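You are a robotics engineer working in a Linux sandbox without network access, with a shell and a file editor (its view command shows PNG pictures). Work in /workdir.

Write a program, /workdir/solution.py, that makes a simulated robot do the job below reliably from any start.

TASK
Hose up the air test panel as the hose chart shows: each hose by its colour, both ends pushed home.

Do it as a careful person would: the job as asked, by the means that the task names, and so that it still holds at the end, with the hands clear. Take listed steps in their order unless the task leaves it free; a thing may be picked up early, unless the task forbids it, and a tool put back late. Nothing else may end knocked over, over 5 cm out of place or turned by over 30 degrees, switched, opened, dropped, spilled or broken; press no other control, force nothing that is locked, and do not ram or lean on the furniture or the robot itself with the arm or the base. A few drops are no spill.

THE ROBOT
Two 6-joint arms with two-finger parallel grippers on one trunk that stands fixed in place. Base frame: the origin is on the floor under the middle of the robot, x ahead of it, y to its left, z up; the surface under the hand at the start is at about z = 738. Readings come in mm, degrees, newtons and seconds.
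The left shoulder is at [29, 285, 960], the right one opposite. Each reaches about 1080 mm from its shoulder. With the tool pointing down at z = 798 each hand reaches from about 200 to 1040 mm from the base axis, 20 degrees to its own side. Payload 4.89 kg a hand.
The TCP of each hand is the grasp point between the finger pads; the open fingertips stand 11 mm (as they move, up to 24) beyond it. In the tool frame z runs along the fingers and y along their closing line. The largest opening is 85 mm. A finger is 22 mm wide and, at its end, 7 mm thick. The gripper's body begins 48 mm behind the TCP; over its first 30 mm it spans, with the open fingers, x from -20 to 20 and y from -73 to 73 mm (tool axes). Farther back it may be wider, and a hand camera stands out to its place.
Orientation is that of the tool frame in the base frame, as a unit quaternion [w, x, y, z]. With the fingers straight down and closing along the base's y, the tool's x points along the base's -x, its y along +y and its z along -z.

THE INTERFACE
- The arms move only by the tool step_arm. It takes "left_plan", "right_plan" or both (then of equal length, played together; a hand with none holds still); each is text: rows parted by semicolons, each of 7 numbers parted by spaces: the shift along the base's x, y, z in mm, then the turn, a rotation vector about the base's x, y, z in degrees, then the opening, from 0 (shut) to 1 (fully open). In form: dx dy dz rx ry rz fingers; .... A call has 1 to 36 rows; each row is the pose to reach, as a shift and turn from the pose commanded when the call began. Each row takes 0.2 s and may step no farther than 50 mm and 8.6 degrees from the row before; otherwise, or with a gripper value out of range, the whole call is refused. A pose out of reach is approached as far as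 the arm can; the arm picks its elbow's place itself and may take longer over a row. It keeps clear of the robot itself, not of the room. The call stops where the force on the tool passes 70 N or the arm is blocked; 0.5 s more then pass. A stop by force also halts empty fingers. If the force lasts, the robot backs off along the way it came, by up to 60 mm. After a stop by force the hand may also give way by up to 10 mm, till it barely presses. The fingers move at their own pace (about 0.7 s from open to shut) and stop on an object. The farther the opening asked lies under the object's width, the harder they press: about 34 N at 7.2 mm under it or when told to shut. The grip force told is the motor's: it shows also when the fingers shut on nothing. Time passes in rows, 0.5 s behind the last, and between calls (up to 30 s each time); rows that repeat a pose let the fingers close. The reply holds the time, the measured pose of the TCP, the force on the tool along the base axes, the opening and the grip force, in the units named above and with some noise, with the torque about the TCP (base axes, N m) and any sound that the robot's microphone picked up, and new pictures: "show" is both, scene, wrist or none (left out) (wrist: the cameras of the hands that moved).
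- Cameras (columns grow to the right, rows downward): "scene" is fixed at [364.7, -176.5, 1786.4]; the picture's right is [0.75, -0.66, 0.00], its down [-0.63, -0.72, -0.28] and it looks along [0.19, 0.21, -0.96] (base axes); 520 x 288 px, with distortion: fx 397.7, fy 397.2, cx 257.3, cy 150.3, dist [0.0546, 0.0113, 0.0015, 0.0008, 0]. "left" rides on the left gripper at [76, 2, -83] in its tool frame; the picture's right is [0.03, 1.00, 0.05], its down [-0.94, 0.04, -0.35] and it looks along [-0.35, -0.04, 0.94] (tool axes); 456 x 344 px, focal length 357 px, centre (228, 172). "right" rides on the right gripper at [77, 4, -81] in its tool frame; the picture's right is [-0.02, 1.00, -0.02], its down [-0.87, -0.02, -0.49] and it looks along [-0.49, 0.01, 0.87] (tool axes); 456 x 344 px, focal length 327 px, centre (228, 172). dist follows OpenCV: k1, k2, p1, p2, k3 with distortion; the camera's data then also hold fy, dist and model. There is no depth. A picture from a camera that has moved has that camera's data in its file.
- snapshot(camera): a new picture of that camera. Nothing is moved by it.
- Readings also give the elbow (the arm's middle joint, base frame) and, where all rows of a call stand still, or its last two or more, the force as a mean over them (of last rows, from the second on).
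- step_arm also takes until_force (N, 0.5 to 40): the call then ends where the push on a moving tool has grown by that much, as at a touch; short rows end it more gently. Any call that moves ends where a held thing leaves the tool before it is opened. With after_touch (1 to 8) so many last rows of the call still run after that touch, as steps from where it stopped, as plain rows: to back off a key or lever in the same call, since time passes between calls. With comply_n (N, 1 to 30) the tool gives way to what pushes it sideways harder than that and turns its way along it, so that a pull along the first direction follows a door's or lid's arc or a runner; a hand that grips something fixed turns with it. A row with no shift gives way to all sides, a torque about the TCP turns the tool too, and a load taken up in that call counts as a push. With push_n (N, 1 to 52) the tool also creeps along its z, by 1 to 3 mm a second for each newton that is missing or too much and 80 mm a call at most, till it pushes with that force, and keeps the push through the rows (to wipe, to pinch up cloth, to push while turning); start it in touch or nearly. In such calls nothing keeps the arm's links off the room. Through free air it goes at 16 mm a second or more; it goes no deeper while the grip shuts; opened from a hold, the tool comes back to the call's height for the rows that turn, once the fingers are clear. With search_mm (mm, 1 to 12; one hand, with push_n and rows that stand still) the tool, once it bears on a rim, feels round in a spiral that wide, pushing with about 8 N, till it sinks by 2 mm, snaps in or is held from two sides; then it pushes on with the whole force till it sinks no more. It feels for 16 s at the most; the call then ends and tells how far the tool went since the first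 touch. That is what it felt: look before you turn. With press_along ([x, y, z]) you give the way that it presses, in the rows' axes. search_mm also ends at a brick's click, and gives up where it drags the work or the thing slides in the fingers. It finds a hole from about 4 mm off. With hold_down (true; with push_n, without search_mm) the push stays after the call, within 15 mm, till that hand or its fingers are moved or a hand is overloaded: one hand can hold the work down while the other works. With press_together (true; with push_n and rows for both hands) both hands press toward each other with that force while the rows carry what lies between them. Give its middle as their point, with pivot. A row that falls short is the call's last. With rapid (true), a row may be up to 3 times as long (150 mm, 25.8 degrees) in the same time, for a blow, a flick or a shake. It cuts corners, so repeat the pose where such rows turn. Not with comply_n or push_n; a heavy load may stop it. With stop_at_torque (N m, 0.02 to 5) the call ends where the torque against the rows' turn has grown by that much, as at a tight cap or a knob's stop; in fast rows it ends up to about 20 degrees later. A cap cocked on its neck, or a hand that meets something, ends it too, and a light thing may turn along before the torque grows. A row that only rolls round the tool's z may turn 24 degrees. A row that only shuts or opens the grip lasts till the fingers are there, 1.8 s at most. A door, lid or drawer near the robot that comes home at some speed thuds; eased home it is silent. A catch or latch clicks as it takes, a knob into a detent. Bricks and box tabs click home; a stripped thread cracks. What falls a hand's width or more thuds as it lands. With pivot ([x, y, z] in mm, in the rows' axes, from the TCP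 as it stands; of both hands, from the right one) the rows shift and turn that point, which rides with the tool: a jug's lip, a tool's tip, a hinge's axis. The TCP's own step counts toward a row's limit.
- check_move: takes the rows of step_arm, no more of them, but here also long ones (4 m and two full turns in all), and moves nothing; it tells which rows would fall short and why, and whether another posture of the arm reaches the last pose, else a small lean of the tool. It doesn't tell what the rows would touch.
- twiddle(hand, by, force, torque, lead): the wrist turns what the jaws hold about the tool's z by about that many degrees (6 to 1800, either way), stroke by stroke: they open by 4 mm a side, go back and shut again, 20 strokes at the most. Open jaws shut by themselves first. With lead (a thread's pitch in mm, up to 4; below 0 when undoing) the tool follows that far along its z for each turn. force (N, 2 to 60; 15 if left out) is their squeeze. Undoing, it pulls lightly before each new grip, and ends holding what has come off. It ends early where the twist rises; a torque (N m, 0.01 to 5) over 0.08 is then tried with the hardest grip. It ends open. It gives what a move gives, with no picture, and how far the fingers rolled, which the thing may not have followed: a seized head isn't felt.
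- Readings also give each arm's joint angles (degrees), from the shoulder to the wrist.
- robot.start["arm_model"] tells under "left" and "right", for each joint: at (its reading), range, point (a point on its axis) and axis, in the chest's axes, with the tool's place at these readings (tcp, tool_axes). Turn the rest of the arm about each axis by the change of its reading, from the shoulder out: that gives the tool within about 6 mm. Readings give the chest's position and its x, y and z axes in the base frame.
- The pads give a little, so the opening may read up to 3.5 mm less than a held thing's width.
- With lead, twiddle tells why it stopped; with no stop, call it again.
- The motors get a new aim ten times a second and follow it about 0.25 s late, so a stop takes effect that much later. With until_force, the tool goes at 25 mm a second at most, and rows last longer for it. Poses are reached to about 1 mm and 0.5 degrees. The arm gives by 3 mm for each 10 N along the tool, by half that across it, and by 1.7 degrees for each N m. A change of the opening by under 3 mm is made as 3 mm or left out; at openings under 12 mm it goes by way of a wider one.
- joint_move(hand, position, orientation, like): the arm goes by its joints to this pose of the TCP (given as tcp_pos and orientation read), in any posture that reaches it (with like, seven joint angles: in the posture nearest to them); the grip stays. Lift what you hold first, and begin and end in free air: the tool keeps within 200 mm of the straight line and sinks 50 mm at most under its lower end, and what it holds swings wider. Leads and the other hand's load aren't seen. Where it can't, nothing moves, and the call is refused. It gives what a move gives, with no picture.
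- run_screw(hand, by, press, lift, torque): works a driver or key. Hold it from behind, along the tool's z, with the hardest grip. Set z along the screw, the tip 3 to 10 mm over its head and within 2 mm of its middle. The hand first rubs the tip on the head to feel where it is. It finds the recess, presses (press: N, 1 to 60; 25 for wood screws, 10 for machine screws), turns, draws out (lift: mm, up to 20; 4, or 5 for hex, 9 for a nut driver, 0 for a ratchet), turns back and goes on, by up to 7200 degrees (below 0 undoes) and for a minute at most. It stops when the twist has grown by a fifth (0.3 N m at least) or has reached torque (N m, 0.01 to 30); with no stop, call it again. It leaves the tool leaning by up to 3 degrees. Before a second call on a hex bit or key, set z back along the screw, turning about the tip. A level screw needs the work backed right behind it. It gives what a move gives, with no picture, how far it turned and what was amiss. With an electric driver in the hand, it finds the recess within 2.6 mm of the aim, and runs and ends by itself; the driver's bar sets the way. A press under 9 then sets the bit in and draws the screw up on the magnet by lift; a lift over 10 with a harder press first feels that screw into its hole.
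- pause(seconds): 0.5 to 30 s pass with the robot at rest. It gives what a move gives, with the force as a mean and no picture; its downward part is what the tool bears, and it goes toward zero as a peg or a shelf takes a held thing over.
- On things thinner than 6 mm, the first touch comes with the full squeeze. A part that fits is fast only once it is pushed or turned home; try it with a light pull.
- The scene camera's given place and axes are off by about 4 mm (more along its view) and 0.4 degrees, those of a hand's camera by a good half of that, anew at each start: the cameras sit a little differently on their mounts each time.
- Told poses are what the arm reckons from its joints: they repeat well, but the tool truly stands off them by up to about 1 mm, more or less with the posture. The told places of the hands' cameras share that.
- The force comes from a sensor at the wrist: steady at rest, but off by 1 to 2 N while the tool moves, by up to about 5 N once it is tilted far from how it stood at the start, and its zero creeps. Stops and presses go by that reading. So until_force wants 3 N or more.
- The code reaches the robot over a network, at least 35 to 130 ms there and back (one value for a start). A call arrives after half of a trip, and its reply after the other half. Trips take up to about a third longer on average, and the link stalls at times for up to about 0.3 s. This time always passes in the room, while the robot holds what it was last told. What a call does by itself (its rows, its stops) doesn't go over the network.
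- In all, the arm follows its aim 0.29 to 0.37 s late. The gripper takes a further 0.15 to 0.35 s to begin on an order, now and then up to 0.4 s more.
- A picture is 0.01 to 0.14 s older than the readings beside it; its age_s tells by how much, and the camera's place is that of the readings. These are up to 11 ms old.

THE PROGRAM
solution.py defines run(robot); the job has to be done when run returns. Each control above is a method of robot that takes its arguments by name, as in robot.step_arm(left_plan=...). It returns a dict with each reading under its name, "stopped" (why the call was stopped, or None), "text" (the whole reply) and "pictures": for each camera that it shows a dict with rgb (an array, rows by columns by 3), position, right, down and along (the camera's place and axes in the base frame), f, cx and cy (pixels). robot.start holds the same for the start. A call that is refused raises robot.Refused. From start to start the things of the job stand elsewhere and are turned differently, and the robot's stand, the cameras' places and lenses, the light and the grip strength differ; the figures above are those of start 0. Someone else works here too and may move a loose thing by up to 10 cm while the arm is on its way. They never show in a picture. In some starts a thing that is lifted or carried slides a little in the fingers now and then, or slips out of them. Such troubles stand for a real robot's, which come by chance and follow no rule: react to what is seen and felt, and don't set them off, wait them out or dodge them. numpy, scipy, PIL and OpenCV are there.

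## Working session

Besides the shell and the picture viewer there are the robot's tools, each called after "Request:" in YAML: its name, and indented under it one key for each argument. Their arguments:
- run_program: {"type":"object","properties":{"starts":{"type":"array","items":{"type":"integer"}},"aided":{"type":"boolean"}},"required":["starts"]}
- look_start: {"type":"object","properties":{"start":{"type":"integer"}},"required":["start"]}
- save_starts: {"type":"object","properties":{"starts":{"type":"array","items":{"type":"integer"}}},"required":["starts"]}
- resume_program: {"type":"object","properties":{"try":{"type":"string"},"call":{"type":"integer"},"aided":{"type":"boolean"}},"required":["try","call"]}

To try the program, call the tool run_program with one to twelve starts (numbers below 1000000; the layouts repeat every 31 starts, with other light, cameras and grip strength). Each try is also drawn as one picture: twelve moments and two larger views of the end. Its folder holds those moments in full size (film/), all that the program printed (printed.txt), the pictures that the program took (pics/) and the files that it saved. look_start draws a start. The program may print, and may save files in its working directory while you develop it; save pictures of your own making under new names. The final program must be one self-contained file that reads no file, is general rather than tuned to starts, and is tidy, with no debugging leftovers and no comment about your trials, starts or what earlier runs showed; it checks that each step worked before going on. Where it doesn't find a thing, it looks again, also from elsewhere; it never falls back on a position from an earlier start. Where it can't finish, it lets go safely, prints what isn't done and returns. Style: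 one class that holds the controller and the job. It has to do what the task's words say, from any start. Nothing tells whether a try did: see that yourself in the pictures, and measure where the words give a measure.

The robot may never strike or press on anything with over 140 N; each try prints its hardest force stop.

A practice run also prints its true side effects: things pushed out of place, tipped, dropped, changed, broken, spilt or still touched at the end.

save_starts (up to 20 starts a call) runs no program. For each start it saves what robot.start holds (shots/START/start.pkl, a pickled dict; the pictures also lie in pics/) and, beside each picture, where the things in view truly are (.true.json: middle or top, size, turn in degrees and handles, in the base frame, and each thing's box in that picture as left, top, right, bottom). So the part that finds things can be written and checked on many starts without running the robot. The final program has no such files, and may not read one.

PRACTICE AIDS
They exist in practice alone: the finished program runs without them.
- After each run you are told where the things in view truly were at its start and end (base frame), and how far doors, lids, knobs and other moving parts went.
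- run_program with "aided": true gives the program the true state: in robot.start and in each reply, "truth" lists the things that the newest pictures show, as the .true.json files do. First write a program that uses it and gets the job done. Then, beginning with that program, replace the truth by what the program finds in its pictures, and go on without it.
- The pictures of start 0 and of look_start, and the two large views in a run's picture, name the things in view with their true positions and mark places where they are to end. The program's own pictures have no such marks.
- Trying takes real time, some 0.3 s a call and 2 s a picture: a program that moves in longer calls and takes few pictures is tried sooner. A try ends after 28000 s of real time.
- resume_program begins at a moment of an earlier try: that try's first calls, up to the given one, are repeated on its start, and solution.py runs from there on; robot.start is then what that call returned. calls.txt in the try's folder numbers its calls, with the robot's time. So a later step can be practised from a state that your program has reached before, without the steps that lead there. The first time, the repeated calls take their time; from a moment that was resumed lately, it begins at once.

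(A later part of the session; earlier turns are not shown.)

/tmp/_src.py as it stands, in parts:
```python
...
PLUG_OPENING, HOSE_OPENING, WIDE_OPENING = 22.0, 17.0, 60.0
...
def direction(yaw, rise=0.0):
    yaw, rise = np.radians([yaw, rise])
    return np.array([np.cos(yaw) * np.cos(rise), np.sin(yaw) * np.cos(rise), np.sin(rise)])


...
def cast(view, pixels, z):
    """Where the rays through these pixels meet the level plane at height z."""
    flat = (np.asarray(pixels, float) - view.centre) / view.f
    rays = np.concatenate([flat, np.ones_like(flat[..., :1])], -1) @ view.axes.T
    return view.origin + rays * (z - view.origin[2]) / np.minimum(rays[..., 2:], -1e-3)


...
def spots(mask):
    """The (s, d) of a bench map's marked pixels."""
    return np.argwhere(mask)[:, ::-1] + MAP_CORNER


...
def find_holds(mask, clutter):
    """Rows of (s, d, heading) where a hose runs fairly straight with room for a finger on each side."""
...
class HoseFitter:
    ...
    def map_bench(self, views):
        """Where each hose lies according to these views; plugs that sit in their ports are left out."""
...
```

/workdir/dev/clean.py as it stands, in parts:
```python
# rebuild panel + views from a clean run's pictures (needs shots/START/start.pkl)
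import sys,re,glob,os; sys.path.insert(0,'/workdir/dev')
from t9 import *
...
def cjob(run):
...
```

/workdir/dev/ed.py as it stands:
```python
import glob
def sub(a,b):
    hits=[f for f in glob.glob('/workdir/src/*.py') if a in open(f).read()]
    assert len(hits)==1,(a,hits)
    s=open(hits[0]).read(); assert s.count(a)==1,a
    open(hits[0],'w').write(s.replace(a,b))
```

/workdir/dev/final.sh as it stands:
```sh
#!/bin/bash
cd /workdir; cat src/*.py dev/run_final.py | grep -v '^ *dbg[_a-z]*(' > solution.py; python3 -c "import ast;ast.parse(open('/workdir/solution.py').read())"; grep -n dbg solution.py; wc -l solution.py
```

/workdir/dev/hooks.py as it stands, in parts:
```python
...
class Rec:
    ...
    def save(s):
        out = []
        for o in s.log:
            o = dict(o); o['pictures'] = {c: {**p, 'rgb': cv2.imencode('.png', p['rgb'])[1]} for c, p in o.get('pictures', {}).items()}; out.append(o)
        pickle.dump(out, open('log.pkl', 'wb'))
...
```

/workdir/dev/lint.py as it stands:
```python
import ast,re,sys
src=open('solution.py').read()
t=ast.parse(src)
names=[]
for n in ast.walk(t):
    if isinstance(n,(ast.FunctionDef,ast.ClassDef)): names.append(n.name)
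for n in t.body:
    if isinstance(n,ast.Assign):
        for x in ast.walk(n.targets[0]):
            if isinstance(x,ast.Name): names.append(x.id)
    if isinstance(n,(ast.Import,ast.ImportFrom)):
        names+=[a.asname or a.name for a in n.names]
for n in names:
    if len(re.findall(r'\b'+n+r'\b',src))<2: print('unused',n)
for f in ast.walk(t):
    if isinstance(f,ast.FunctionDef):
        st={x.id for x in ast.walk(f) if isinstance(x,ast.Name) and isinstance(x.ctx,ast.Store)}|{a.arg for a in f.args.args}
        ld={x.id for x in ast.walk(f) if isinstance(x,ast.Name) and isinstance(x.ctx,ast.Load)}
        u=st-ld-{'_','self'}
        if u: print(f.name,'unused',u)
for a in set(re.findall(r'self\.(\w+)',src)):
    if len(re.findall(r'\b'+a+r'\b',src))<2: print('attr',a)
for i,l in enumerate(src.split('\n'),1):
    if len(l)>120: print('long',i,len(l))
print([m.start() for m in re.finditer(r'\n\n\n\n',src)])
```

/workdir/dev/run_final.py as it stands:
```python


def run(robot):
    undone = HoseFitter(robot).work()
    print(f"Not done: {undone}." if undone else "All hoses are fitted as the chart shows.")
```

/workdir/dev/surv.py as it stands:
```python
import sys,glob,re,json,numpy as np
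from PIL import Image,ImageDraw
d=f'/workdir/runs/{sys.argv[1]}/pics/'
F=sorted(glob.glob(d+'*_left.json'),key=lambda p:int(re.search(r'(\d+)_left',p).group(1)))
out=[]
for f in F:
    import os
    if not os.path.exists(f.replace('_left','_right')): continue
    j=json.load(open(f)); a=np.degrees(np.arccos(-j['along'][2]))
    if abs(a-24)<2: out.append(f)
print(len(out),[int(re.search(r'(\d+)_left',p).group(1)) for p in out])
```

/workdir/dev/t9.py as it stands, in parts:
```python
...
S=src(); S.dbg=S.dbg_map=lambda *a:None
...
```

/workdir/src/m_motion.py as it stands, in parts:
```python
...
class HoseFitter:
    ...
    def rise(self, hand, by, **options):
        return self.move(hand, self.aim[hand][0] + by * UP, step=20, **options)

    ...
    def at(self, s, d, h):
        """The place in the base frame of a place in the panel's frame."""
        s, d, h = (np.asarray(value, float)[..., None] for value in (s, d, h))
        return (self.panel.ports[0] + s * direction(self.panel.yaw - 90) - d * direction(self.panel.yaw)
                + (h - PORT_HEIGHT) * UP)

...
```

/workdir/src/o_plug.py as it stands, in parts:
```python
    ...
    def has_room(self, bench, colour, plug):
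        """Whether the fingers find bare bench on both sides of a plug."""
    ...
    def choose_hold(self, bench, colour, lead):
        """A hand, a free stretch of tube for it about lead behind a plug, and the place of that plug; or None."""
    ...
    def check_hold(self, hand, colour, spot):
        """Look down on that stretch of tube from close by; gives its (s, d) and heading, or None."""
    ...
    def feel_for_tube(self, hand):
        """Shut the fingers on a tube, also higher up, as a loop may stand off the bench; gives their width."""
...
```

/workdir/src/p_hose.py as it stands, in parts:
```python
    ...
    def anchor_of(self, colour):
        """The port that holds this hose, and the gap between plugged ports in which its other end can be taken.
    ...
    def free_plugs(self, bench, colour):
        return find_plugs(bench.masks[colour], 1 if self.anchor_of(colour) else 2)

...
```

```bash
cd /workdir && bash dev/final.sh; d=$(ls -d runs/*_start30 | tail -1); echo $d; grep -v '^    ' $d/dbg.txt | cut -c1-160
```

```text
1211 solution.py
runs/038_start30
 map 0
round yellow 1 call 3 t 293.4
 park ['yellow'] ['yellow'] yellow
  tube yellow ('right', array([325, 130]), array([436,  85]))
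 map 1
  touch right 0.4 [0.3 0.1 0.8] True
  held right [324 146] -60 4.0
  place [  4.98 185.   275.  ]
 map 2
round yellow 1 call 24 t 352.4
  plug yellow left 15 [128 278] 0 1 [ 0.36  0.6   0.33  0.68 -1.03  0.99]
  touch left 0.2 [-0.8  0.5  1.4] True
  width 14.9 z vision-rest -0.0 78.7
  pressed 0 0 home -1.0623176005480748
  plugged 1 True [-1.1  0.4 -0.2]
 map 3
round yellow 4 call 60 t 426.9
  plug yellow left 15 [169  40] -30 -1 [ -2.78   1.29   0.58 -31.21  -2.69   0.99]
  touch left 0.4 [-0.6  0.1  0.7] True
  width 15.5 z vision-rest -0.2 78.9
  pressed 0 0 home -0.17066347652224848
  plugged 4 True [-1.2  0.6 -0.2]
```

```bash
cd /workdir && cp solution.py solution_039.py && cp -r src src_039 && md5sum solution.py && grep -c dbg solution.py
```

```text
dc6de13361d9b755b74a17fb58c1d04e  solution.py
0
```

Request:
run_program:
  starts: [154,185,145,130,133,125,127,128,131,134,143,146]

```text
start 154: the program ran to its end; ended at 1198 s after 510 calls; force stops 0; side effects: none; picture: runs/039_start154/film.png
truly, at the start (base frame, mm): green air hose middle [572.0, 273.0, 740.0]; green hose plug middle [667.0, 317.0, 744.0], turned -84.0 degrees; green hose plug middle [672.0, 243.0, 744.0], turned -88.0 degrees; blue air hose middle [617.0, 86.0, 740.0]; blue hose plug middle [687.0, 161.0, 744.0], turned -57.0 degrees; blue hose plug middle [716.0, 106.0, 744.0], turned -64.0 degrees; black air hose middle [658.0, -40.0, 743.0]; black hose plug middle [743.0, 12.0, 744.0], turned -76.0 degrees; black hose plug middle [759.0, -32.0, 744.0], turned -69.0 degrees; yellow air hose middle [694.0, -64.0, 764.0]; yellow hose plug middle [767.0, -122.0, 744.0], turned 59.0 degrees; yellow hose plug middle [757.0, -134.0, 748.0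], turned -16.0 degrees; red air hose middle [713.0, -228.0, 740.0]; red hose plug middle [823.0, -246.0, 744.0], turned -117.0 degrees; red hose plug middle [752.0, -330.0, 744.0], turned -140.0 degrees
truly, at the end (base frame, mm): green air hose middle [745.0, -104.0, 774.0]; green hose plug middle [811.0, 2.0, 781.0], turned -74.0 degrees; green hose plug middle [853.0, -167.0, 781.0], turned -77.0 degrees; blue air hose middle [658.0, 228.0, 772.0]; blue hose plug middle [735.0, 309.0, 781.0], turned -76.0 degrees; blue hose plug middle [764.0, 192.0, 781.0], turned -76.0 degrees; black air hose middle [770.0, -203.0, 776.0]; black hose plug middle [835.0, -94.0, 781.0], turned -75.0 degrees; black hose plug middle [878.0, -269.0, 781.0], turned -77.0 degrees; yellow air hose middle [750.0, -46.0, 755.0]; yellow hose plug middle [740.0, -142.0, 744.0], turned 159.0 degrees; yellow hose plug middle [720.0, -137.0, 746.0], turned -176.0 degrees; red air hose middle [716.0, 27.0, 769.0]; red hose plug middle [777.0, 139.0, 781.0], turned -75.0 degrees; red hose plug middle [823.0, -45.0, 781.0], turned -77.0 degrees
Not done: these hoses are not home at both ends: yellow.

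start 185: the program ran to its end; ended at 1251 s after 571 calls; force stops 0; side effects: none; picture: runs/039_start185/film.png
truly, at the start (base frame, mm): green air hose middle [572.0, 273.0, 740.0]; green hose plug middle [667.0, 317.0, 744.0], turned -84.0 degrees; green hose plug middle [671.0, 242.0, 744.0], turned -88.0 degrees; blue air hose middle [615.0, 87.0, 740.0]; blue hose plug middle [687.0, 161.0, 744.0], turned -57.0 degrees; blue hose plug middle [713.0, 106.0, 744.0], turned -64.0 degrees; black air hose middle [654.0, -32.0, 743.0]; black hose plug middle [744.0, 12.0, 744.0], turned -81.0 degrees; black hose plug middle [755.0, -38.0, 744.0], turned -77.0 degrees; yellow air hose middle [698.0, -46.0, 747.0]; yellow hose plug middle [771.0, -103.0, 745.0], turned 65.0 degrees; yellow hose plug middle [754.0, -122.0, 745.0], turned 23.0 degrees; red air hose middle [713.0, -227.0, 740.0]; red hose plug middle [824.0, -245.0, 744.0], turned -117.0 degrees; red hose plug middle [751.0, -330.0, 744.0], turned -140.0 degrees; black regulator bonnet middle [764.0, -426.0, 774.0], turned -41.0 degrees
truly, at the end (base frame, mm): green air hose middle [745.0, -103.0, 777.0]; green hose plug middle [811.0, 3.0, 781.0], turned -75.0 degrees; green hose plug middle [853.0, -167.0, 781.0], turned -76.0 degrees; blue air hose middle [657.0, 229.0, 770.0]; blue hose plug middle [735.0, 309.0, 781.0], turned -76.0 degrees; blue hose plug middle [764.0, 193.0, 780.0], turned -76.0 degrees; black air hose middle [770.0, -203.0, 781.0]; black hose plug middle [878.0, -269.0, 781.0], turned 103.0 degrees; black hose plug middle [835.0, -94.0, 781.0], turned 104.0 degrees; yellow air hose middle [686.0, 146.0, 774.0]; yellow hose plug middle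 [793.0, 76.0, 781.0], turned 103.0 degrees; yellow hose plug middle [747.0, 260.0, 781.0], turned 106.0 degrees; red air hose middle [716.0, 27.0, 775.0]; red hose plug middle [777.0, 139.0, 781.0], turned -76.0 degrees; red hose plug middle [823.0, -45.0, 781.0], turned -77.0 degrees; black regulator bonnet middle [764.0, -426.0, 774.0], turned -41.0 degrees
A yellow plug did not go home and will be taken anew.
The yellow hose slipped out of the left hand and will be taken anew.
All hoses are fitted as the chart shows.

start 145: the program ran to its end; ended at 1062 s after 491 calls; force stops 0; side effects: none; picture: runs/039_start145/film.png
truly, at the start (base frame, mm): green air hose middle [773.0, 321.0, 736.0]; green hose plug middle [854.0, 266.0, 739.0], turned -142.0 degrees; green hose plug middle [827.0, 240.0, 739.0], turned -129.0 degrees; blue air hose middle [780.0, 130.0, 736.0]; blue hose plug middle [879.0, 140.0, 739.0], turned -101.0 degrees; blue hose plug middle [868.0, 82.0, 739.0], turned -101.0 degrees; black air hose middle [761.0, -13.0, 736.0]; black hose plug middle [866.0, 23.0, 739.0], turned -88.0 degrees; black hose plug middle [837.0, -93.0, 739.0], turned -118.0 degrees; yellow air hose middle [727.0, -213.0, 739.0]; yellow hose plug middle [750.0, -106.0, 740.0], turned -37.0 degrees; yellow hose plug middle [830.0, -181.0, 739.0], turned -45.0 degrees; red air hose middle [656.0, -212.0, 736.0]; red hose plug middle [759.0, -214.0, 740.0], turned -122.0 degrees; red hose plug middle [725.0, -278.0, 739.0], turned -93.0 degrees
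truly, at the end (base frame, mm): green air hose middle [788.0, -91.0, 772.0]; green hose plug middle [887.0, -17.0, 777.0], turned -98.0 degrees; green hose plug middle [862.0, -190.0, 777.0], turned -99.0 degrees; blue air hose middle [831.0, 249.0, 768.0]; blue hose plug middle [932.0, 295.0, 777.0], turned -98.0 degrees; blue hose plug middle [915.0, 176.0, 777.0], turned -98.0 degrees; black air hose middle [774.0, -193.0, 773.0]; black hose plug middle [873.0, -116.0, 777.0], turned -98.0 degrees; black hose plug middle [847.0, -294.0, 777.0], turned -98.0 degrees; yellow air hose middle [827.0, 164.0, 770.0]; yellow hose plug middle [924.0, 245.0, 777.0], turned -97.0 degrees; yellow hose plug middle [897.0, 57.0, 777.0], turned -99.0 degrees; red air hose middle [810.0, 40.0, 771.0]; red hose plug middle [907.0, 122.0, 777.0], turned -98.0 degrees; red hose plug middle [880.0, -66.0, 777.0], turned -99.0 degrees
The red hose's free end cannot be taken, so the hose is begun anew from that end.
All hoses are fitted as the chart shows.

start 130: the program ran to its end; ended at 998 s after 450 calls; force stops 1, the hardest at 70 N; side effects: none; picture: runs/039_start130/film.png
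truly, at the start (base frame, mm): green air hose middle [548.0, 350.0, 755.0]; green hose plug middle [652.0, 361.0, 756.0], turned -102.0 degrees; green hose plug middle [629.0, 285.0, 756.0], turned -110.0 degrees; blue air hose middle [591.0, 271.0, 752.0]; blue hose plug middle [707.0, 257.0, 755.0], turned -118.0 degrees; blue hose plug middle [572.0, 152.0, 756.0], turned 154.0 degrees; black air hose middle [625.0, -13.0, 752.0]; black hose plug middle [646.0, 89.0, 755.0], turned -31.0 degrees; black hose plug middle [724.0, 32.0, 755.0], turned -57.0 degrees; yellow air hose middle [653.0, -67.0, 763.0]; yellow hose plug middle [748.0, -54.0, 757.0], turned -96.0 degrees; yellow hose plug middle [743.0, -73.0, 756.0], turned -75.0 degrees; red air hose middle [547.0, -92.0, 752.0]; red hose plug middle [640.0, -86.0, 755.0], turned -102.0 degrees; red hose plug middle [644.0, -103.0, 755.0], turned -82.0 degrees; black regulator bonnet middle [646.0, -319.0, 786.0], turned -62.0 degrees
truly, at the end (base frame, mm): green air hose middle [681.0, -23.0, 789.0]; green hose plug middle [766.0, 67.0, 793.0], turned -87.0 degrees; green hose plug middle [773.0, -107.0, 793.0], turned -88.0 degrees; blue air hose middle [664.0, 310.0, 786.0]; blue hose plug middle [753.0, 382.0, 793.0], turned -87.0 degrees; blue hose plug middle [758.0, 262.0, 793.0], turned -89.0 degrees; black air hose middle [686.0, -126.0, 791.0]; black hose plug middle [770.0, -33.0, 793.0], turned -87.0 degrees; black hose plug middle [777.0, -212.0, 794.0], turned -89.0 degrees; yellow air hose middle [673.0, 233.0, 790.0]; yellow hose plug middle [755.0, 331.0, 793.0], turned -86.0 degrees; yellow hose plug middle [763.0, 143.0, 793.0], turned -89.0 degrees; red air hose middle [678.0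, 109.0, 790.0]; red hose plug middle [760.0, 207.0, 793.0], turned -86.0 degrees; red hose plug middle [768.0, 18.0, 793.0], turned -89.0 degrees; black regulator bonnet middle [646.0, -319.0, 786.0], turned -62.0 degrees
All hoses are fitted as the chart shows.

start 133: the program ran to its end; ended at 951 s after 442 calls; force stops 0; side effects: none; picture: runs/039_start133/film.png
truly, at the start (base frame, mm): green air hose middle [627.0, 263.0, 738.0]; green hose plug middle [735.0, 242.0, 741.0], turned -92.0 degrees; green hose plug middle [650.0, 165.0, 741.0], turned -146.0 degrees; blue air hose middle [690.0, 50.0, 738.0]; blue hose plug middle [717.0, 145.0, 741.0], turned -33.0 degrees; blue hose plug middle [748.0, 128.0, 741.0], turned -15.0 degrees; black air hose middle [727.0, 34.0, 747.0]; black hose plug middle [805.0, 111.0, 742.0], turned -57.0 degrees; black hose plug middle [828.0, -5.0, 742.0], turned -94.0 degrees; yellow air hose middle [693.0, -212.0, 741.0]; yellow hose plug middle [713.0, -115.0, 741.0], turned -30.0 degrees; yellow hose plug middle [761.0, -137.0, 741.0], turned -26.0 degrees; red air hose middle [711.0, -200.0, 743.0]; red hose plug middle [794.0, -220.0, 742.0], turned -125.0 degrees; red hose plug middle [804.0, -243.0, 741.0], turned -101.0 degrees; black regulator bonnet middle [724.0, -429.0, 771.0], turned -50.0 degrees
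truly, at the end (base frame, mm): green air hose middle [757.0, -112.0, 773.0]; green hose plug middle [839.0, -20.0, 779.0], turned -86.0 degrees; green hose plug middle [850.0, -195.0, 778.0], turned -86.0 degrees; blue air hose middle [729.0, 231.0, 769.0]; blue hose plug middle [819.0, 294.0, 779.0], turned -86.0 degrees; blue hose plug middle [827.0, 175.0, 779.0], turned -87.0 degrees; black air hose middle [766.0, -214.0, 789.0]; black hose plug middle [846.0, -120.0, 779.0], turned -86.0 degrees; black hose plug middle [857.0, -299.0, 779.0], turned -86.0 degrees; yellow air hose middle [743.0, 144.0, 771.0]; yellow hose plug middle [822.0, 244.0, 779.0], turned -85.0 degrees; yellow hose plug middle [834.0, 55.0, 778.0], turned -87.0 degrees; red air hose middle [752.0, 22.0, 770.0]; red hose plug middle [830.0, 119.0, 779.0], turned -85.0 degrees; red hose plug middle [842.0, -70.0, 779.0], turned -87.0 degrees; black regulator bonnet middle [724.0, -429.0, 771.0], turned -50.0 degrees
All hoses are fitted as the chart shows.

start 125: the program ran to its end; ended at 979 s after 449 calls; force stops 0; side effects: none; picture: runs/039_start125/film.png
truly, at the start (base frame, mm): green air hose middle [663.0, 209.0, 740.0]; green hose plug middle [682.0, 308.0, 740.0], turned -29.0 degrees; green hose plug middle [729.0, 286.0, 740.0], turned -23.0 degrees; blue air hose middle [688.0, 147.0, 736.0]; blue hose plug middle [787.0, 126.0, 740.0], turned -121.0 degrees; blue hose plug middle [757.0, 68.0, 740.0], turned -122.0 degrees; black air hose middle [661.0, -11.0, 736.0]; black hose plug middle [757.0, 23.0, 740.0], turned -87.0 degrees; black hose plug middle [760.0, -36.0, 740.0], turned -87.0 degrees; yellow air hose middle [570.0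, -40.0, 739.0]; yellow hose plug middle [671.0, -19.0, 741.0], turned -95.0 degrees; yellow hose plug middle [663.0, -83.0, 740.0], turned -98.0 degrees; red air hose middle [639.0, -315.0, 736.0]; red hose plug middle [670.0, -222.0, 740.0], turned -35.0 degrees; red hose plug middle [698.0, -234.0, 740.0], turned -21.0 degrees; black regulator bonnet middle [661.0, -483.0, 769.0], turned -117.0 degrees
truly, at the end (base frame, mm): green air hose middle [733.0, -112.0, 770.0]; green hose plug middle [814.0, -18.0, 777.0], turned -84.0 degrees; green hose plug middle [830.0, -192.0, 777.0], turned -86.0 degrees; blue air hose middle [697.0, 228.0, 766.0]; blue hose plug middle [787.0, 296.0, 777.0], turned -85.0 degrees; blue hose plug middle [797.0, 177.0, 777.0], turned -85.0 degrees; black air hose middle [742.0, -215.0, 772.0]; black hose plug middle [823.0, -117.0, 777.0], turned -85.0 degrees; black hose plug middle [839.0, -296.0, 777.0], turned -85.0 degrees; yellow air hose middle [713.0, 144.0, 768.0]; yellow hose plug middle [791.0, 246.0, 777.0], turned -84.0 degrees; yellow hose plug middle [808.0, 57.0, 777.0], turned -86.0 degrees; red air hose middle [723.0, 20.0, 769.0]; red hose plug middle [802.0, 121.0, 777.0], turned -83.0 degrees; red hose plug middle [819.0, -67.0, 777.0], turned -86.0 degrees; black regulator bonnet middle [661.0, -483.0, 769.0], turned -117.0 degrees
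All hoses are fitted as the chart shows.

start 127: the program ran to its end; ended at 902 s after 423 calls; force stops 0; side effects: none; picture: runs/039_start127/film.png
truly, at the start (base frame, mm): green air hose middle [637.0, 275.0, 744.0]; green hose plug middle [734.0, 276.0, 747.0], turned -105.0 degrees; green hose plug middle [733.0, 250.0, 747.0], turned -90.0 degrees; blue air hose middle [625.0, 59.0, 744.0]; blue hose plug middle [673.0, 160.0, 747.0], turned -42.0 degrees; blue hose plug middle [734.0, 74.0, 747.0], turned -63.0 degrees; black air hose middle [686.0, -23.0, 744.0]; black hose plug middle [777.0, 25.0, 747.0], turned -79.0 degrees; black hose plug middle [789.0, -34.0, 747.0], turned -79.0 degrees; yellow air hose middle [685.0, -148.0, 746.0]; yellow hose plug middle [764.0, -83.0, 747.0], turned -67.0 degrees; yellow hose plug middle [787.0, -138.0, 747.0], turned -67.0 degrees; red air hose middle [684.0, -206.0, 746.0]; red hose plug middle [787.0, -196.0, 748.0], turned -98.0 degrees; red hose plug middle [773.0, -263.0, 747.0], turned -106.0 degrees; black regulator bonnet middle [785.0, -395.0, 777.0], turned -50.0 degrees
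truly, at the end (base frame, mm): green air hose middle [773.0, -104.0, 777.0]; green hose plug middle [845.0, -1.0, 784.0], turned -78.0 degrees; green hose plug middle [879.0, -172.0, 784.0], turned -80.0 degrees; blue air hose middle [703.0, 232.0, 773.0]; blue hose plug middle [785.0, 308.0, 784.0], turned -79.0 degrees; blue hose plug middle [808.0, 191.0, 784.0], turned -79.0 degrees; black air hose middle [793.0, -205.0, 779.0]; black hose plug middle [864.0, -99.0, 784.0], turned -78.0 degrees; black hose plug middle [899.0, -275.0, 785.0], turned -80.0 degrees; yellow air hose middle [726.0, 150.0, 777.0]; yellow hose plug middle [795.0, 259.0, 784.0], turned -78.0 degrees; yellow hose plug middle [831.0, 73.0, 784.0], turned -80.0 degrees; red air hose middle [751.0, 28.0, 775.0]; red hose plug middle [818.0, 136.0, 784.0], turned -78.0 degrees; red hose plug middle [855.0, -50.0, 784.0], turned -80.0 degrees; black regulator bonnet middle [785.0, -395.0, 777.0], turned -50.0 degrees
All hoses are fitted as the chart shows.

start 128: the program ran to its end; ended at 868 s after 408 calls; force stops 0; side effects: none; picture: runs/039_start128/film.png
truly, at the start (base frame, mm): green air hose middle [503.0, 249.0, 734.0]; green hose plug middle [589.0, 309.0, 737.0], turned -74.0 degrees; green hose plug middle [605.0, 230.0, 737.0], turned -78.0 degrees; blue air hose middle [599.0, 118.0, 734.0]; blue hose plug middle [627.0, 219.0, 737.0], turned -32.0 degrees; blue hose plug middle [689.0, 168.0, 737.0], turned -41.0 degrees; black air hose middle [581.0, -32.0, 734.0]; black hose plug middle [671.0, 13.0, 737.0], turned -81.0 degrees; black hose plug middle [680.0, -46.0, 737.0], turned -81.0 degrees; yellow air hose middle [594.0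, -160.0, 738.0]; yellow hose plug middle [677.0, -108.0, 737.0], turned -86.0 degrees; yellow hose plug middle [699.0, -178.0, 738.0], turned -85.0 degrees; red air hose middle [579.0, -216.0, 737.0]; red hose plug middle [684.0, -205.0, 738.0], turned -103.0 degrees; red hose plug middle [656.0, -289.0, 737.0], turned -115.0 degrees; black regulator bonnet middle [628.0, -388.0, 769.0], turned -63.0 degrees
truly, at the end (base frame, mm): green air hose middle [644.0, -95.0, 769.0]; green hose plug middle [725.0, -1.0, 775.0], turned -85.0 degrees; green hose plug middle [739.0, -175.0, 775.0], turned -86.0 degrees; blue air hose middle [611.0, 246.0, 767.0]; blue hose plug middle [700.0, 313.0, 775.0], turned -85.0 degrees; blue hose plug middle [709.0, 193.0, 775.0], turned -86.0 degrees; black air hose middle [653.0, -197.0, 772.0]; black hose plug middle [733.0, -101.0, 775.0], turned -85.0 degrees; black hose plug middle [747.0, -280.0, 776.0], turned -86.0 degrees; yellow air hose middle [626.0, 161.0, 768.0]; yellow hose plug middle [704.0, 263.0, 775.0], turned -84.0 degrees; yellow hose plug middle [719.0, 74.0, 775.0], turned -86.0 degrees; red air hose middle [636.0, 37.0, 768.0]; red hose plug middle [714.0, 138.0, 775.0], turned -85.0 degrees; red hose plug middle [729.0, -51.0, 775.0], turned -86.0 degrees; black regulator bonnet middle [628.0, -388.0, 769.0], turned -63.0 degrees
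All hoses are fitted as the chart shows.

start 131: the program ran to its end; ended at 1017 s after 474 calls; force stops 0; side effects: none; picture: runs/039_start131/film.png
truly, at the start (base frame, mm): green air hose middle [560.0, 215.0, 749.0]; green hose plug middle [610.0, 303.0, 752.0], turned -52.0 degrees; green hose plug middle [653.0, 252.0, 752.0], turned -44.0 degrees; blue air hose middle [496.0, 94.0, 749.0]; blue hose plug middle [591.0, 125.0, 752.0], turned -89.0 degrees; blue hose plug middle [591.0, 65.0, 752.0], turned -89.0 degrees; black air hose middle [613.0, -10.0, 749.0]; black hose plug middle [693.0, 50.0, 752.0], turned -71.0 degrees; black hose plug middle [713.0, -7.0, 752.0], turned -71.0 degrees; yellow air hose middle [611.0, -191.0, 749.0]; yellow hose plug middle [631.0, -90.0, 752.0], turned -28.0 degrees; yellow hose plug middle [697.0, -134.0, 752.0], turned -39.0 degrees; red air hose middle [585.0, -249.0, 752.0]; red hose plug middle [685.0, -197.0, 753.0], turned -82.0 degrees; red hose plug middle [667.0, -329.0, 752.0], turned -116.0 degrees; black regulator bonnet middle [724.0, -460.0, 785.0], turned -83.0 degrees
truly, at the end (base frame, mm): green air hose middle [668.0, -90.0, 784.0]; green hose plug middle [744.0, 6.0, 790.0], turned -83.0 degrees; green hose plug middle [765.0, -167.0, 790.0], turned -84.0 degrees; blue air hose middle [622.0, 249.0, 781.0]; blue hose plug middle [707.0, 319.0, 790.0], turned -83.0 degrees; blue hose plug middle [721.0, 200.0, 790.0], turned -83.0 degrees; black air hose middle [681.0, -193.0, 785.0]; black hose plug middle [756.0, -93.0, 790.0], turned -82.0 degrees; black hose plug middle [778.0, -271.0, 790.0], turned -83.0 degrees; yellow air hose middle [640.0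, 165.0, 782.0]; yellow hose plug middle [713.0, 269.0, 790.0], turned -82.0 degrees; yellow hose plug middle [735.0, 81.0, 790.0], turned -84.0 degrees; red air hose middle [655.0, 41.0, 783.0]; red hose plug middle [727.0, 145.0, 790.0], turned -82.0 degrees; red hose plug middle [750.0, -43.0, 790.0], turned -84.0 degrees; black regulator bonnet middle [724.0, -460.0, 785.0], turned -83.0 degrees
The red hose slipped out of the right hand and will be taken anew.
The black hose slipped out of the right hand and will be taken anew.
The black hose slipped out of the right hand and will be taken anew.
All hoses are fitted as the chart shows.

start 134: the program ran to its end; ended at 1004 s after 452 calls; force stops 0; side effects: none; picture: runs/039_start134/film.png
truly, at the start (base frame, mm): green air hose middle [566.0, 182.0, 737.0]; green hose plug middle [624.0, 268.0, 740.0], turned -52.0 degrees; green hose plug middle [663.0, 218.0, 740.0], turned -52.0 degrees; blue air hose middle [526.0, 154.0, 739.0]; blue hose plug middle [628.0, 140.0, 741.0], turned -115.0 degrees; blue hose plug middle [603.0, 85.0, 740.0], turned -115.0 degrees; black air hose middle [566.0, 46.0, 737.0]; black hose plug middle [668.0, 30.0, 740.0], turned -116.0 degrees; black hose plug middle [642.0, -24.0, 740.0], turned -116.0 degrees; yellow air hose middle [557.0, -75.0, 737.0]; yellow hose plug middle [655.0, -63.0, 740.0], turned -101.0 degrees; yellow hose plug middle [653.0, -102.0, 740.0], turned -89.0 degrees; red air hose middle [481.0, -244.0, 737.0]; red hose plug middle [579.0, -244.0, 740.0], turned -106.0 degrees; red hose plug middle [577.0, -268.0, 740.0], turned -90.0 degrees; black regulator bonnet middle [608.0, -458.0, 773.0], turned -145.0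 degrees
truly, at the end (base frame, mm): green air hose middle [618.0, -119.0, 771.0]; green hose plug middle [710.0, -34.0, 778.0], turned -90.0 degrees; green hose plug middle [707.0, -209.0, 777.0], turned -93.0 degrees; blue air hose middle [620.0, 223.0, 767.0]; blue hose plug middle [717.0, 280.0, 777.0], turned -90.0 degrees; blue hose plug middle [714.0, 161.0, 777.0], turned -92.0 degrees; black air hose middle [617.0, -222.0, 774.0]; black hose plug middle [708.0, -134.0, 778.0], turned -91.0 degrees; black hose plug middle [704.0, -314.0, 778.0], turned -92.0 degrees; yellow air hose middle [626.0, 138.0, 769.0]; yellow hose plug middle [716.0, 230.0, 778.0], turned -90.0 degrees; yellow hose plug middle [712.0, 41.0, 778.0], turned -92.0 degrees; red air hose middle [624.0, 13.0, 771.0]; red hose plug middle [713.0, 105.0, 778.0], turned -90.0 degrees; red hose plug middle [709.0, -84.0, 778.0], turned -92.0 degrees; black regulator bonnet middle [608.0, -458.0, 773.0], turned -145.0 degrees
All hoses are fitted as the chart shows.

start 143: the program ran to its end; ended at 865 s after 409 calls; force stops 0; side effects: none; picture: runs/039_start143/film.png
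truly, at the start (base frame, mm): green air hose middle [588.0, 282.0, 742.0]; green hose plug middle [689.0, 290.0, 745.0], turned -102.0 degrees; green hose plug middle [676.0, 232.0, 745.0], turned -102.0 degrees; blue air hose middle [623.0, 131.0, 742.0]; blue hose plug middle [718.0, 177.0, 745.0], turned -82.0 degrees; blue hose plug middle [720.0, 83.0, 745.0], turned -99.0 degrees; black air hose middle [605.0, -31.0, 742.0]; black hose plug middle [697.0, 11.0, 745.0], turned -83.0 degrees; black hose plug middle [705.0, -49.0, 745.0], turned -82.0 degrees; yellow air hose middle [527.0, -9.0, 745.0]; yellow hose plug middle [631.0, -37.0, 746.0], turned -121.0 degrees; yellow hose plug middle [572.0, -102.0, 745.0], turned -135.0 degrees; red air hose middle [596.0, -270.0, 742.0]; red hose plug middle [667.0, -196.0, 745.0], turned -62.0 degrees; red hose plug middle [692.0, -246.0, 745.0], turned -54.0 degrees; black regulator bonnet middle [630.0, -476.0, 778.0], turned -43.0 degrees
truly, at the end (base frame, mm): green air hose middle [661.0, -98.0, 778.0]; green hose plug middle [747.0, -8.0, 783.0], turned -87.0 degrees; green hose plug middle [752.0, -183.0, 783.0], turned -89.0 degrees; blue air hose middle [645.0, 244.0, 773.0]; blue hose plug middle [737.0, 307.0, 783.0], turned -87.0 degrees; blue hose plug middle [741.0, 187.0, 783.0], turned -88.0 degrees; black air hose middle [665.0, -201.0, 780.0]; black hose plug middle [750.0, -108.0, 783.0], turned -87.0 degrees; black hose plug middle [755.0, -288.0, 783.0], turned -89.0 degrees; yellow air hose middle [656.0, 159.0, 775.0]; yellow hose plug middle [739.0, 257.0, 783.0], turned -87.0 degrees; yellow hose plug middle [744.0, 67.0, 783.0], turned -89.0 degrees; red air hose middle [659.0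, 35.0, 776.0]; red hose plug middle [742.0, 132.0, 783.0], turned -87.0 degrees; red hose plug middle [748.0, -58.0, 783.0], turned -89.0 degrees; black regulator bonnet middle [630.0, -476.0, 778.0], turned -43.0 degrees
All hoses are fitted as the chart shows.

start 146: the program ran to its end; ended at 893 s after 430 calls; force stops 0; side effects: none; picture: runs/039_start146/film.png
truly, at the start (base frame, mm): green air hose middle [525.0, 337.0, 753.0]; green hose plug middle [630.0, 300.0, 756.0], turned -129.0 degrees; green hose plug middle [540.0, 225.0, 756.0], turned -156.0 degrees; blue air hose middle [520.0, 113.0, 753.0]; blue hose plug middle [618.0, 143.0, 756.0], turned -90.0 degrees; blue hose plug middle [618.0, 83.0, 756.0], turned -90.0 degrees; black air hose middle [515.0, -43.0, 753.0]; black hose plug middle [594.0, 22.0, 756.0], turned -68.0 degrees; black hose plug middle [617.0, -33.0, 756.0], turned -68.0 degrees; yellow air hose middle [559.0, -134.0, 753.0]; yellow hose plug middle [658.0, -150.0, 756.0], turned -116.0 degrees; yellow hose plug middle [641.0, -192.0, 756.0], turned -109.0 degrees; red air hose middle [544.0, -290.0, 753.0]; red hose plug middle [643.0, -263.0, 756.0], turned -92.0 degrees; red hose plug middle [640.0, -325.0, 756.0], turned -93.0 degrees; black regulator bonnet middle [595.0, -441.0, 790.0], turned -43.0 degrees
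truly, at the end (base frame, mm): green air hose middle [617.0, -124.0, 788.0]; green hose plug middle [707.0, -38.0, 794.0], turned -90.0 degrees; green hose plug middle [705.0, -213.0, 794.0], turned -92.0 degrees; blue air hose middle [616.0, 218.0, 783.0]; blue hose plug middle [712.0, 277.0, 794.0], turned -90.0 degrees; blue hose plug middle [710.0, 157.0, 794.0], turned -91.0 degrees; black air hose middle [616.0, -227.0, 790.0]; black hose plug middle [706.0, -138.0, 794.0], turned -90.0 degrees; black hose plug middle [704.0, -318.0, 794.0], turned -91.0 degrees; yellow air hose middle [623.0, 133.0, 786.0]; yellow hose plug middle [711.0, 227.0, 794.0], turned -90.0 degrees; yellow hose plug middle [708.0, 37.0, 794.0], turned -92.0 degrees; red air hose middle [621.0, 9.0, 787.0]; red hose plug middle [709.0, 102.0, 794.0], turned -90.0 degrees; red hose plug middle [707.0, -88.0, 794.0], turned -92.0 degrees; black regulator bonnet middle [595.0, -441.0, 790.0], turned -43.0 degrees
All hoses are fitted as the chart shows.
```

Request:
save_starts:
  starts: [154,130]

```text
shots/154: start.pkl, pics/000_scene.true.json, pics/000_right.true.json, pics/000_left.true.json
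shots/130: start.pkl, pics/000_scene.true.json, pics/000_right.true.json, pics/000_left.true.json
```

```bash
cd /workdir; md5sum solution.py solution_039.py; python3 dev/surv.py 039_start154; grep -v 's step_arm$' runs/039_start130/calls.txt | head
```

```text
dc6de13361d9b755b74a17fb58c1d04e  solution.py
dc6de13361d9b755b74a17fb58c1d04e  solution_039.py
41 [38, 64, 108, 147, 153, 159, 164, 186, 192, 197, 203, 209, 214, 220, 225, 231, 236, 242, 247, 253, 258, 264, 269, 275, 280, 286, 291, 296, 302, 307, 313, 318, 323, 329, 368, 385, 420, 458, 493, 532, 566]
```

```bash
cd /workdir && cat > /tmp/a.py <<'E'
import sys; sys.path.insert(0,'/workdir/dev')
from clean import *
from PIL import Image,ImageDraw
J,V,N=cjob('039_start154'); print([n for n in N if 144<n<215])
maps=[]
def dm(M,seen,ms):
    COL={'red':(255,0,0),'yellow':(255,255,0),'green':(0,200,0),'blue':(0,0,255),'black':(0,0,0)}
    a=M.clip(0,255).astype('u1'); o=(a*0.3+150).astype('u1')
    for c,m in ms.items(): o[m]=COL[c]
    maps.append([a,o])
S.dbg_map=dm
J.filled=dict.fromkeys([0,2]); col='yellow'; tiles=[]
def tile(b):
    H=S.find_holds(b.masks[col],b.clutter); a,o=maps[-1]; o[H[:,1],H[:,0]+70]=(255,0,255); return cv2.resize(o[0:200,300:565],(320,241))
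for k,n in enumerate((147,153,159,186,192,197,203)):
    i=N.index(n); b=J.map_bench(sum([V(k) for k in N[i-2:i+1]],[])); s=J.panel.spacing[1]
    print(n,[(p.spot.tolist(),int(p.angle),p.side,J.has_room(b,col,p)) for p in J.free_plugs(b,col)],'hold',J.choose_hold(b,col,65))
    if n in (147,186):
        row=[cv2.resize(V(N[i-1])[-1].rgb[::-1,::-1].astype('u1'),(320,241)),tile(b),cv2.resize(V(N[i+1])[-1].rgb[::-1,::-1].astype('u1'),(320,241)),tile(J.map_bench(V(N[i+1])))]
        tiles.append(np.hstack(row))
Image.fromarray(np.vstack(tiles)).save('/tmp/m.png')
E
python3 /tmp/a.py
```

```text
[145, 146, 147, 149, 150, 152, 153, 155, 156, 157, 159, 161, 162, 163, 164, 167, 168, 184, 185, 186, 188, 189, 190, 192, 194, 195, 196, 197, 200, 201, 202, 203, 205, 206, 207, 209, 211, 212, 213, 214]
147 [([432, 78], -48, 1, False), ([443, 94], -78, -1, False)] hold ('right', array([327, 138]), array([443,  94]))
153 [([430, 77], -42, 1, False), ([442, 94], -78, -1, False)] hold ('right', array([327, 164]), array([430,  77]))
159 [([431, 76], -42, 1, False), ([443, 94], -78, -1, False)] hold ('right', array([327, 139]), array([443,  94]))
186 [([432, 78], -48, 1, False), ([443, 94], -78, -1, False)] hold ('right', array([347, 151]), array([432,  78]))
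192 [([432, 78], -48, 1, False), ([443, 94], -78, -1, False)] hold ('right', array([329, 137]), array([443,  94]))
197 [([431, 76], -42, 1, False), ([443, 93], -78, -1, False)] hold ('right', array([333, 134]), array([443,  93]))
203 [([432, 78], -48, 1, False), ([443, 94], -78, -1, False)] hold ('right', array([348, 151]), array([432,  78]))
```

View /tmp/m.png

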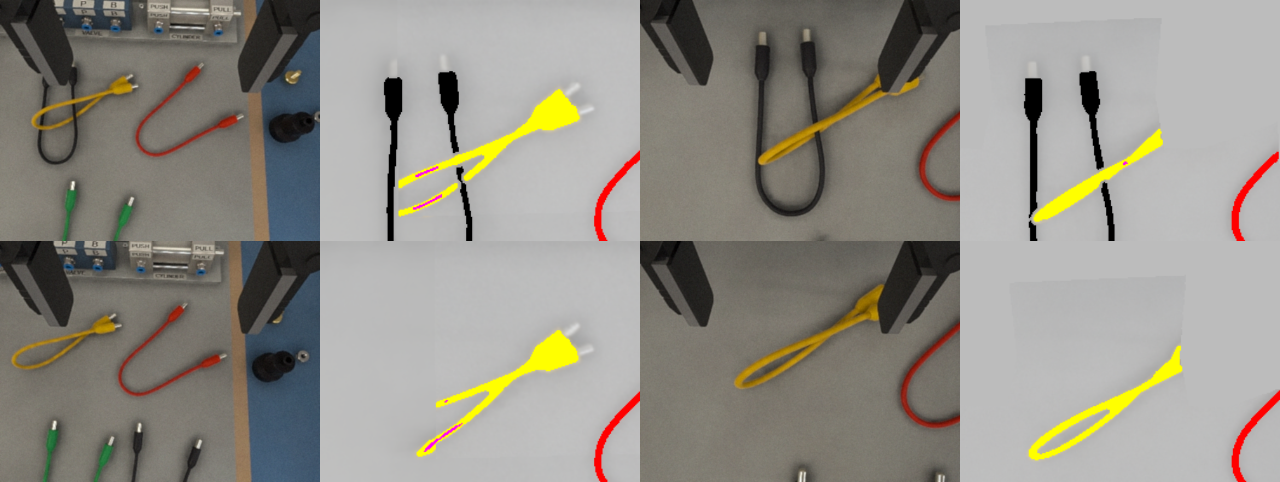

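```bash
cd /workdir && cat > /tmp/e.py <<'E'
import sys; sys.path.insert(0,'/workdir/dev')
from ed import sub
sub('''def lies_on(upper, lower):''','''def line_through(points):
    """The middle of these (s, d), the heading along which they lie, and how widely they scatter across it."""
    spreads, axes = np.linalg.eigh(np.cov(points.T))
    return points.mean(axis=0), (np.degrees(np.arctan2(*axes[:, 1])) + 90) % 180 - 90, np.sqrt(abs(spreads[0]))


def lies_on(upper, lower):''')
sub('''        if not len(holds):
            return None
        options = []''','''        elif mask.any() and not len(holds):     # perhaps a loop that stands on edge
            holds = np.array([[s, d, line_through(spots(mask))[1]] for s, d in spots(mask)[::30]])
        if not len(holds):
            return None
        options = []''')
sub('''"""Look down on that stretch of tube from close by; gives its (s, d) and heading, or None."""''',
'''"""Look down on that stretch of tube from close by.

        Gives its (s, d), its heading, and whether it is a loop on edge, whose two legs show as one band; or None.
        """''')
sub('''        if not len(gaps) or gaps.min() > 30:
            dbg('  hose not there')
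            return None
        return holds[gaps.argmin(), :2], holds[gaps.argmin(), 2]
''','''        if gaps.min(initial=np.inf) < 30:
            return holds[gaps.argmin(), :2], holds[gaps.argmin(), 2], False
        tube, around = spots(seen.masks[colour]), spots(seen.clutter)
        gaps = np.linalg.norm(tube - spot, axis=1)
        if gaps.min(initial=np.inf) < 30 and not self.anchor_of(colour):
            middle, angle, scatter = line_through(around[np.linalg.norm(around - tube[gaps.argmin()], axis=1) < 28])
            dbg('  band', middle, angle, scatter)
            if scatter < 8.5:
                return middle, angle, True
        dbg('  hose not there')
        return None
''')
sub('''        spot, angle = hold
        self.opening[hand] = HOSE_OPENING
''','''        spot, angle, on_edge = hold
        self.opening[hand] = 2 * HOSE_OPENING if on_edge else HOSE_OPENING
''')
sub('''        width = self.feel_for_tube(hand)
''','''        if on_edge:     # held by its upper leg alone, the hose comes to hang open
            self.rise(hand, 25, until_force=8)
        width = self.feel_for_tube(hand)
''')
E
python3 /tmp/e.py; bash dev/final.sh; python3 dev/lint.py
cat > /tmp/a.py <<'E'
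import sys; sys.path.insert(0,'/workdir/dev')
from clean import *
J,V,N=cjob('039_start154'); J.filled=dict.fromkeys([0,2]); J.make_room=lambda h:None; S.dbg=print
for n in (147,153,186,192,197,203,209):
    i=N.index(n); v=V(N[i+1]); J.look=lambda t:v
    p=S.cast(v[0],v[0].centre,J.at(0,0,0)[2])-J.panel.ports[0]; spot=np.array([p@S.direction(J.panel.yaw-90),-p@S.direction(J.panel.yaw)])
    print(n,spot,J.check_hold('right','yellow',spot))
b=J.map_bench(V(188)); print(J.choose_hold(b,'yellow',65),J.choose_hold(b,'yellow',115))
E
python3 /tmp/a.py; awk '$2>270 && $2<330' runs/039_start154/calls.txt | awk '{printf "%s:%s ",$1,$2}'; echo; awk '{if(NR>1)printf "%.1f ",$2-p; p=$2}' runs/039_start130/calls.txt | grep -o '\(1\.[4-6] \)\{4,\}\([0-9.]* \)\{7\}' | awk '{n=NF; s=n":"; for(i=n-9;i<=n;i++) s=s" "$i; print s}'
```

```text
1230 solution.py
unused __init__
[]
  band [339.23 151.21] -46.38962832752604 8.250754265312288
147 [330.35 138.79] (array([339.23, 151.21]), np.float64(-46.38962832752604), True)
  band [330.42 158.71] -82.52708069360821 9.88592632001624
  hose not there
153 [330.32 164.72] None
  band [346.03 143.55] -57.23956620069018 5.775745440501805
186 [350.61 152.58] (array([346.03, 143.55]), np.float64(-57.23956620069018), True)
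  band [317.28 165.11] -55.96220570857281 3.5406496998664414
192 [302.67 154.35] (array([317.28, 165.11]), np.float64(-55.96220570857281), True)
  band [314.14 163.08] -59.158714443887334 6.467940451553373
197 [316.92 171.27] (array([314.14, 163.08]), np.float64(-59.158714443887334), True)
  band [347.95 142.46] -57.176741444682385 5.645159911735929
203 [351.91 151.95] (array([347.95, 142.46]), np.float64(-57.176741444682385), True)
  band [336.98 152.16] -58.409078265687484 3.561056780808277
209 [332.66 138.18] (array([336.98, 152.16]), np.float64(-58.409078265687484), True)
('right', array([356., 134.]), array([413,  99])) ('right', array([313., 154.]), array([413,  99]))
119:271.0 120:274.8 121:276.7 122:278.4 123:283.0 124:285.5 125:289.0 126:290.9 127:292.6 128:296.6 129:298.9 130:302.6 131:304.4 132:306.1 133:310.0 134:312.5 135:315.4 136:317.4 137:318.8 138:321.9 139:324.9 140:326.0 141:328.3 
19: 1.6 1.5 1.5 1.8 1.5 1.4 1.9 2.2 6.4 3.3
18: 1.5 1.6 1.6 1.9 1.6 1.3 1.8 2.1 6.4 3.2
27: 1.5 1.5 1.6 1.7 1.5 1.6 1.3 1.9 2.2 6.3
12: 1.6 1.5 1.6 1.7 1.6 1.5 1.5 1.6 1.5 1.5
13: 1.6 1.5 1.5 1.7 1.5 1.6 1.5 1.5 1.6 1.5
16: 1.5 1.6 1.5 1.7 1.6 1.2 4.7 1.6 1.3 2.8
19: 1.5 1.6 1.5 1.9 1.6 1.3 2.0 2.1 6.6 3.3
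19: 1.5 1.6 1.5 1.9 1.6 1.3 2.0 2.1 6.4 3.1
19: 1.6 1.5 1.6 1.7 1.6 1.3 1.9 2.2 6.6 2.9
18: 1.6 1.5 1.5 2.0 1.5 1.4 1.7 2.1 6.4 3.0
18: 1.6 1.5 1.6 2.0 1.5 1.5 1.8 1.9 6.5 3.0
```

```bash
cd /workdir && sed -i 's/if scatter < 8.5:/if scatter < 7.5:/' src/o_plug.py && bash dev/res.sh 039_start154 0,2 1 14
```

```text
(no output)
```

Request:
resume_program:
  try: "039_start154"
  call: 119
  aided: true

```text
start 154: the program ran to its end; ended at 670 s after 177 calls; force stops 0; side effects: none; picture: runs/041_start154/film.png
truly, at the start (base frame, mm): green air hose middle [572.0, 273.0, 740.0]; green hose plug middle [667.0, 317.0, 744.0], turned -84.0 degrees; green hose plug middle [672.0, 243.0, 744.0], turned -88.0 degrees; blue air hose middle [617.0, 86.0, 740.0]; blue hose plug middle [687.0, 161.0, 744.0], turned -57.0 degrees; blue hose plug middle [716.0, 106.0, 744.0], turned -64.0 degrees; black air hose middle [658.0, -40.0, 743.0]; black hose plug middle [743.0, 12.0, 744.0], turned -76.0 degrees; black hose plug middle [759.0, -32.0, 744.0], turned -69.0 degrees; yellow air hose middle [694.0, -64.0, 764.0]; yellow hose plug middle [767.0, -122.0, 744.0], turned 59.0 degrees; yellow hose plug middle [757.0, -134.0, 748.0], turned -16.0 degrees; red air hose middle [713.0, -228.0, 740.0]; red hose plug middle [823.0, -246.0, 744.0], turned -117.0 degrees; red hose plug middle [752.0, -330.0, 744.0], turned -140.0 degrees
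truly, at the end (base frame, mm): green air hose middle [459.0, -154.0, 740.0]; green hose plug middle [555.0, -103.0, 744.0], turned -79.0 degrees; green hose plug middle [557.0, -198.0, 744.0], turned -96.0 degrees; blue air hose middle [658.0, 228.0, 770.0]; blue hose plug middle [735.0, 309.0, 781.0], turned -75.0 degrees; blue hose plug middle [764.0, 193.0, 781.0], turned -77.0 degrees; black air hose middle [680.0, -69.0, 740.0]; black hose plug middle [747.0, 6.0, 744.0], turned -59.0 degrees; black hose plug middle [775.0, -34.0, 744.0], turned -53.0 degrees; yellow air hose middle [685.0, 148.0, 774.0]; yellow hose plug middle [747.0, 260.0, 781.0], turned -76.0 degrees; yellow hose plug middle [793.0, 76.0, 781.0], turned -77.0 degrees; red air hose middle [713.0, -228.0, 740.0]; red hose plug middle [823.0, -246.0, 744.0], turned -117.0 degrees; red hose plug middle [752.0, -330.0, 744.0], turned -140.0 degrees; hose chart middle [1009.0, 91.0, 867.0], turned -77.0 degrees
The yellow hose's free end cannot be taken, so the hose is begun anew from that end.
filled [0, 1, 2, 4] calls 178
```

```bash
cd /workdir && bash dev/final.sh; d=$(ls -d runs/*_start154 | tail -1); echo $d; grep -v '^    \|^ map' $d/dbg.txt | cut -c1-110
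```

```text
1230 solution.py
runs/041_start154
round yellow 1 call 3 t 277.6
 park ['yellow'] ['yellow'] yellow
  tube yellow ('right', array([327, 137]), array([443,  94]))
  band [337.78 152.45] -49.75409985529576 7.86856998303907
  hose not there
round yellow 1 call 8 t 291.7
 park ['yellow'] ['yellow'] yellow
  tube yellow ('right', array([328, 164]), array([432,  78]))
  band [328.53 158.47] -76.83984223355456 9.276503803610398
  hose not there
round yellow 1 call 13 t 305.7
 park ['yellow'] ['yellow'] yellow
  tube yellow ('right', array([314, 145]), array([443,  94]))
  band [322.81 162.14] -57.23503971146714 3.3684398109167595
  touch right -1.0 [-0.7  0.5  0.9] True
  held right [322.81 162.14] -57.23503971146714 4.8
  place [  4.83 185.   275.  ]
round yellow 1 call 32 t 359.2
 park ['yellow'] ['yellow'] yellow
  tube yellow ('left', array([194, 352]), array([178, 265]))
  touch left 0.8 [0.2 0.8 1. ] True
  held left [195 352] 10 5.1
  place [  4.83 185.   275.  ]
round yellow 1 call 50 t 407.3
  plug yellow left 15 [151 272] -12 1 [ 1.61  1.26  0.29 -9.27 -0.68  0.99]
  touch left 1.0 [-0.4  0.8  1. ] True
  width 15.3 z vision-rest -1.0 75.9
  pressed 0 0 home -0.20430209180888148
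  plugged 1 True [ 2.1 -2.1  0.3]
round yellow 4 call 87 t 482.0
 unplug 1
  place [  4.83  95.   275.  ]
round yellow 4 call 109 t 534.0
  plug yellow left 15 [156 282] -6 -1 [ 1.56  0.39  0.16 -7.02 -0.6   0.99]
  touch left 1.1 [-0.1  0.6  1.3] True
  width 15.0 z vision-rest -1.1 75.7
  pressed 0 0 home -1.1520299161368845
  plugged 4 True [-0.8  0.6  0.5]
round yellow 1 call 145 t 607.6
  plug yellow left 30 [199   9] 0 1 [-2.11 -1.59 -0.6  -4.08 -6.6   1.  ]
  touch left 0.9 [-0.5  0.6  2.1] True
  width 15.6 z vision-rest -2.0 76.0
  pressed 0 0 home -0.11794812514636573
  plugged 1 True [-0.9  0.3  1.2]
```

```bash
cd /workdir && cp solution.py solution_042.py && cp -r src src_042 && md5sum solution.py && grep -c dbg solution.py; python3 dev/lint.py
```

```text
bd3fbe68e3e819c76b9a190d73fa2c47  solution.py
0
unused __init__
[]
```

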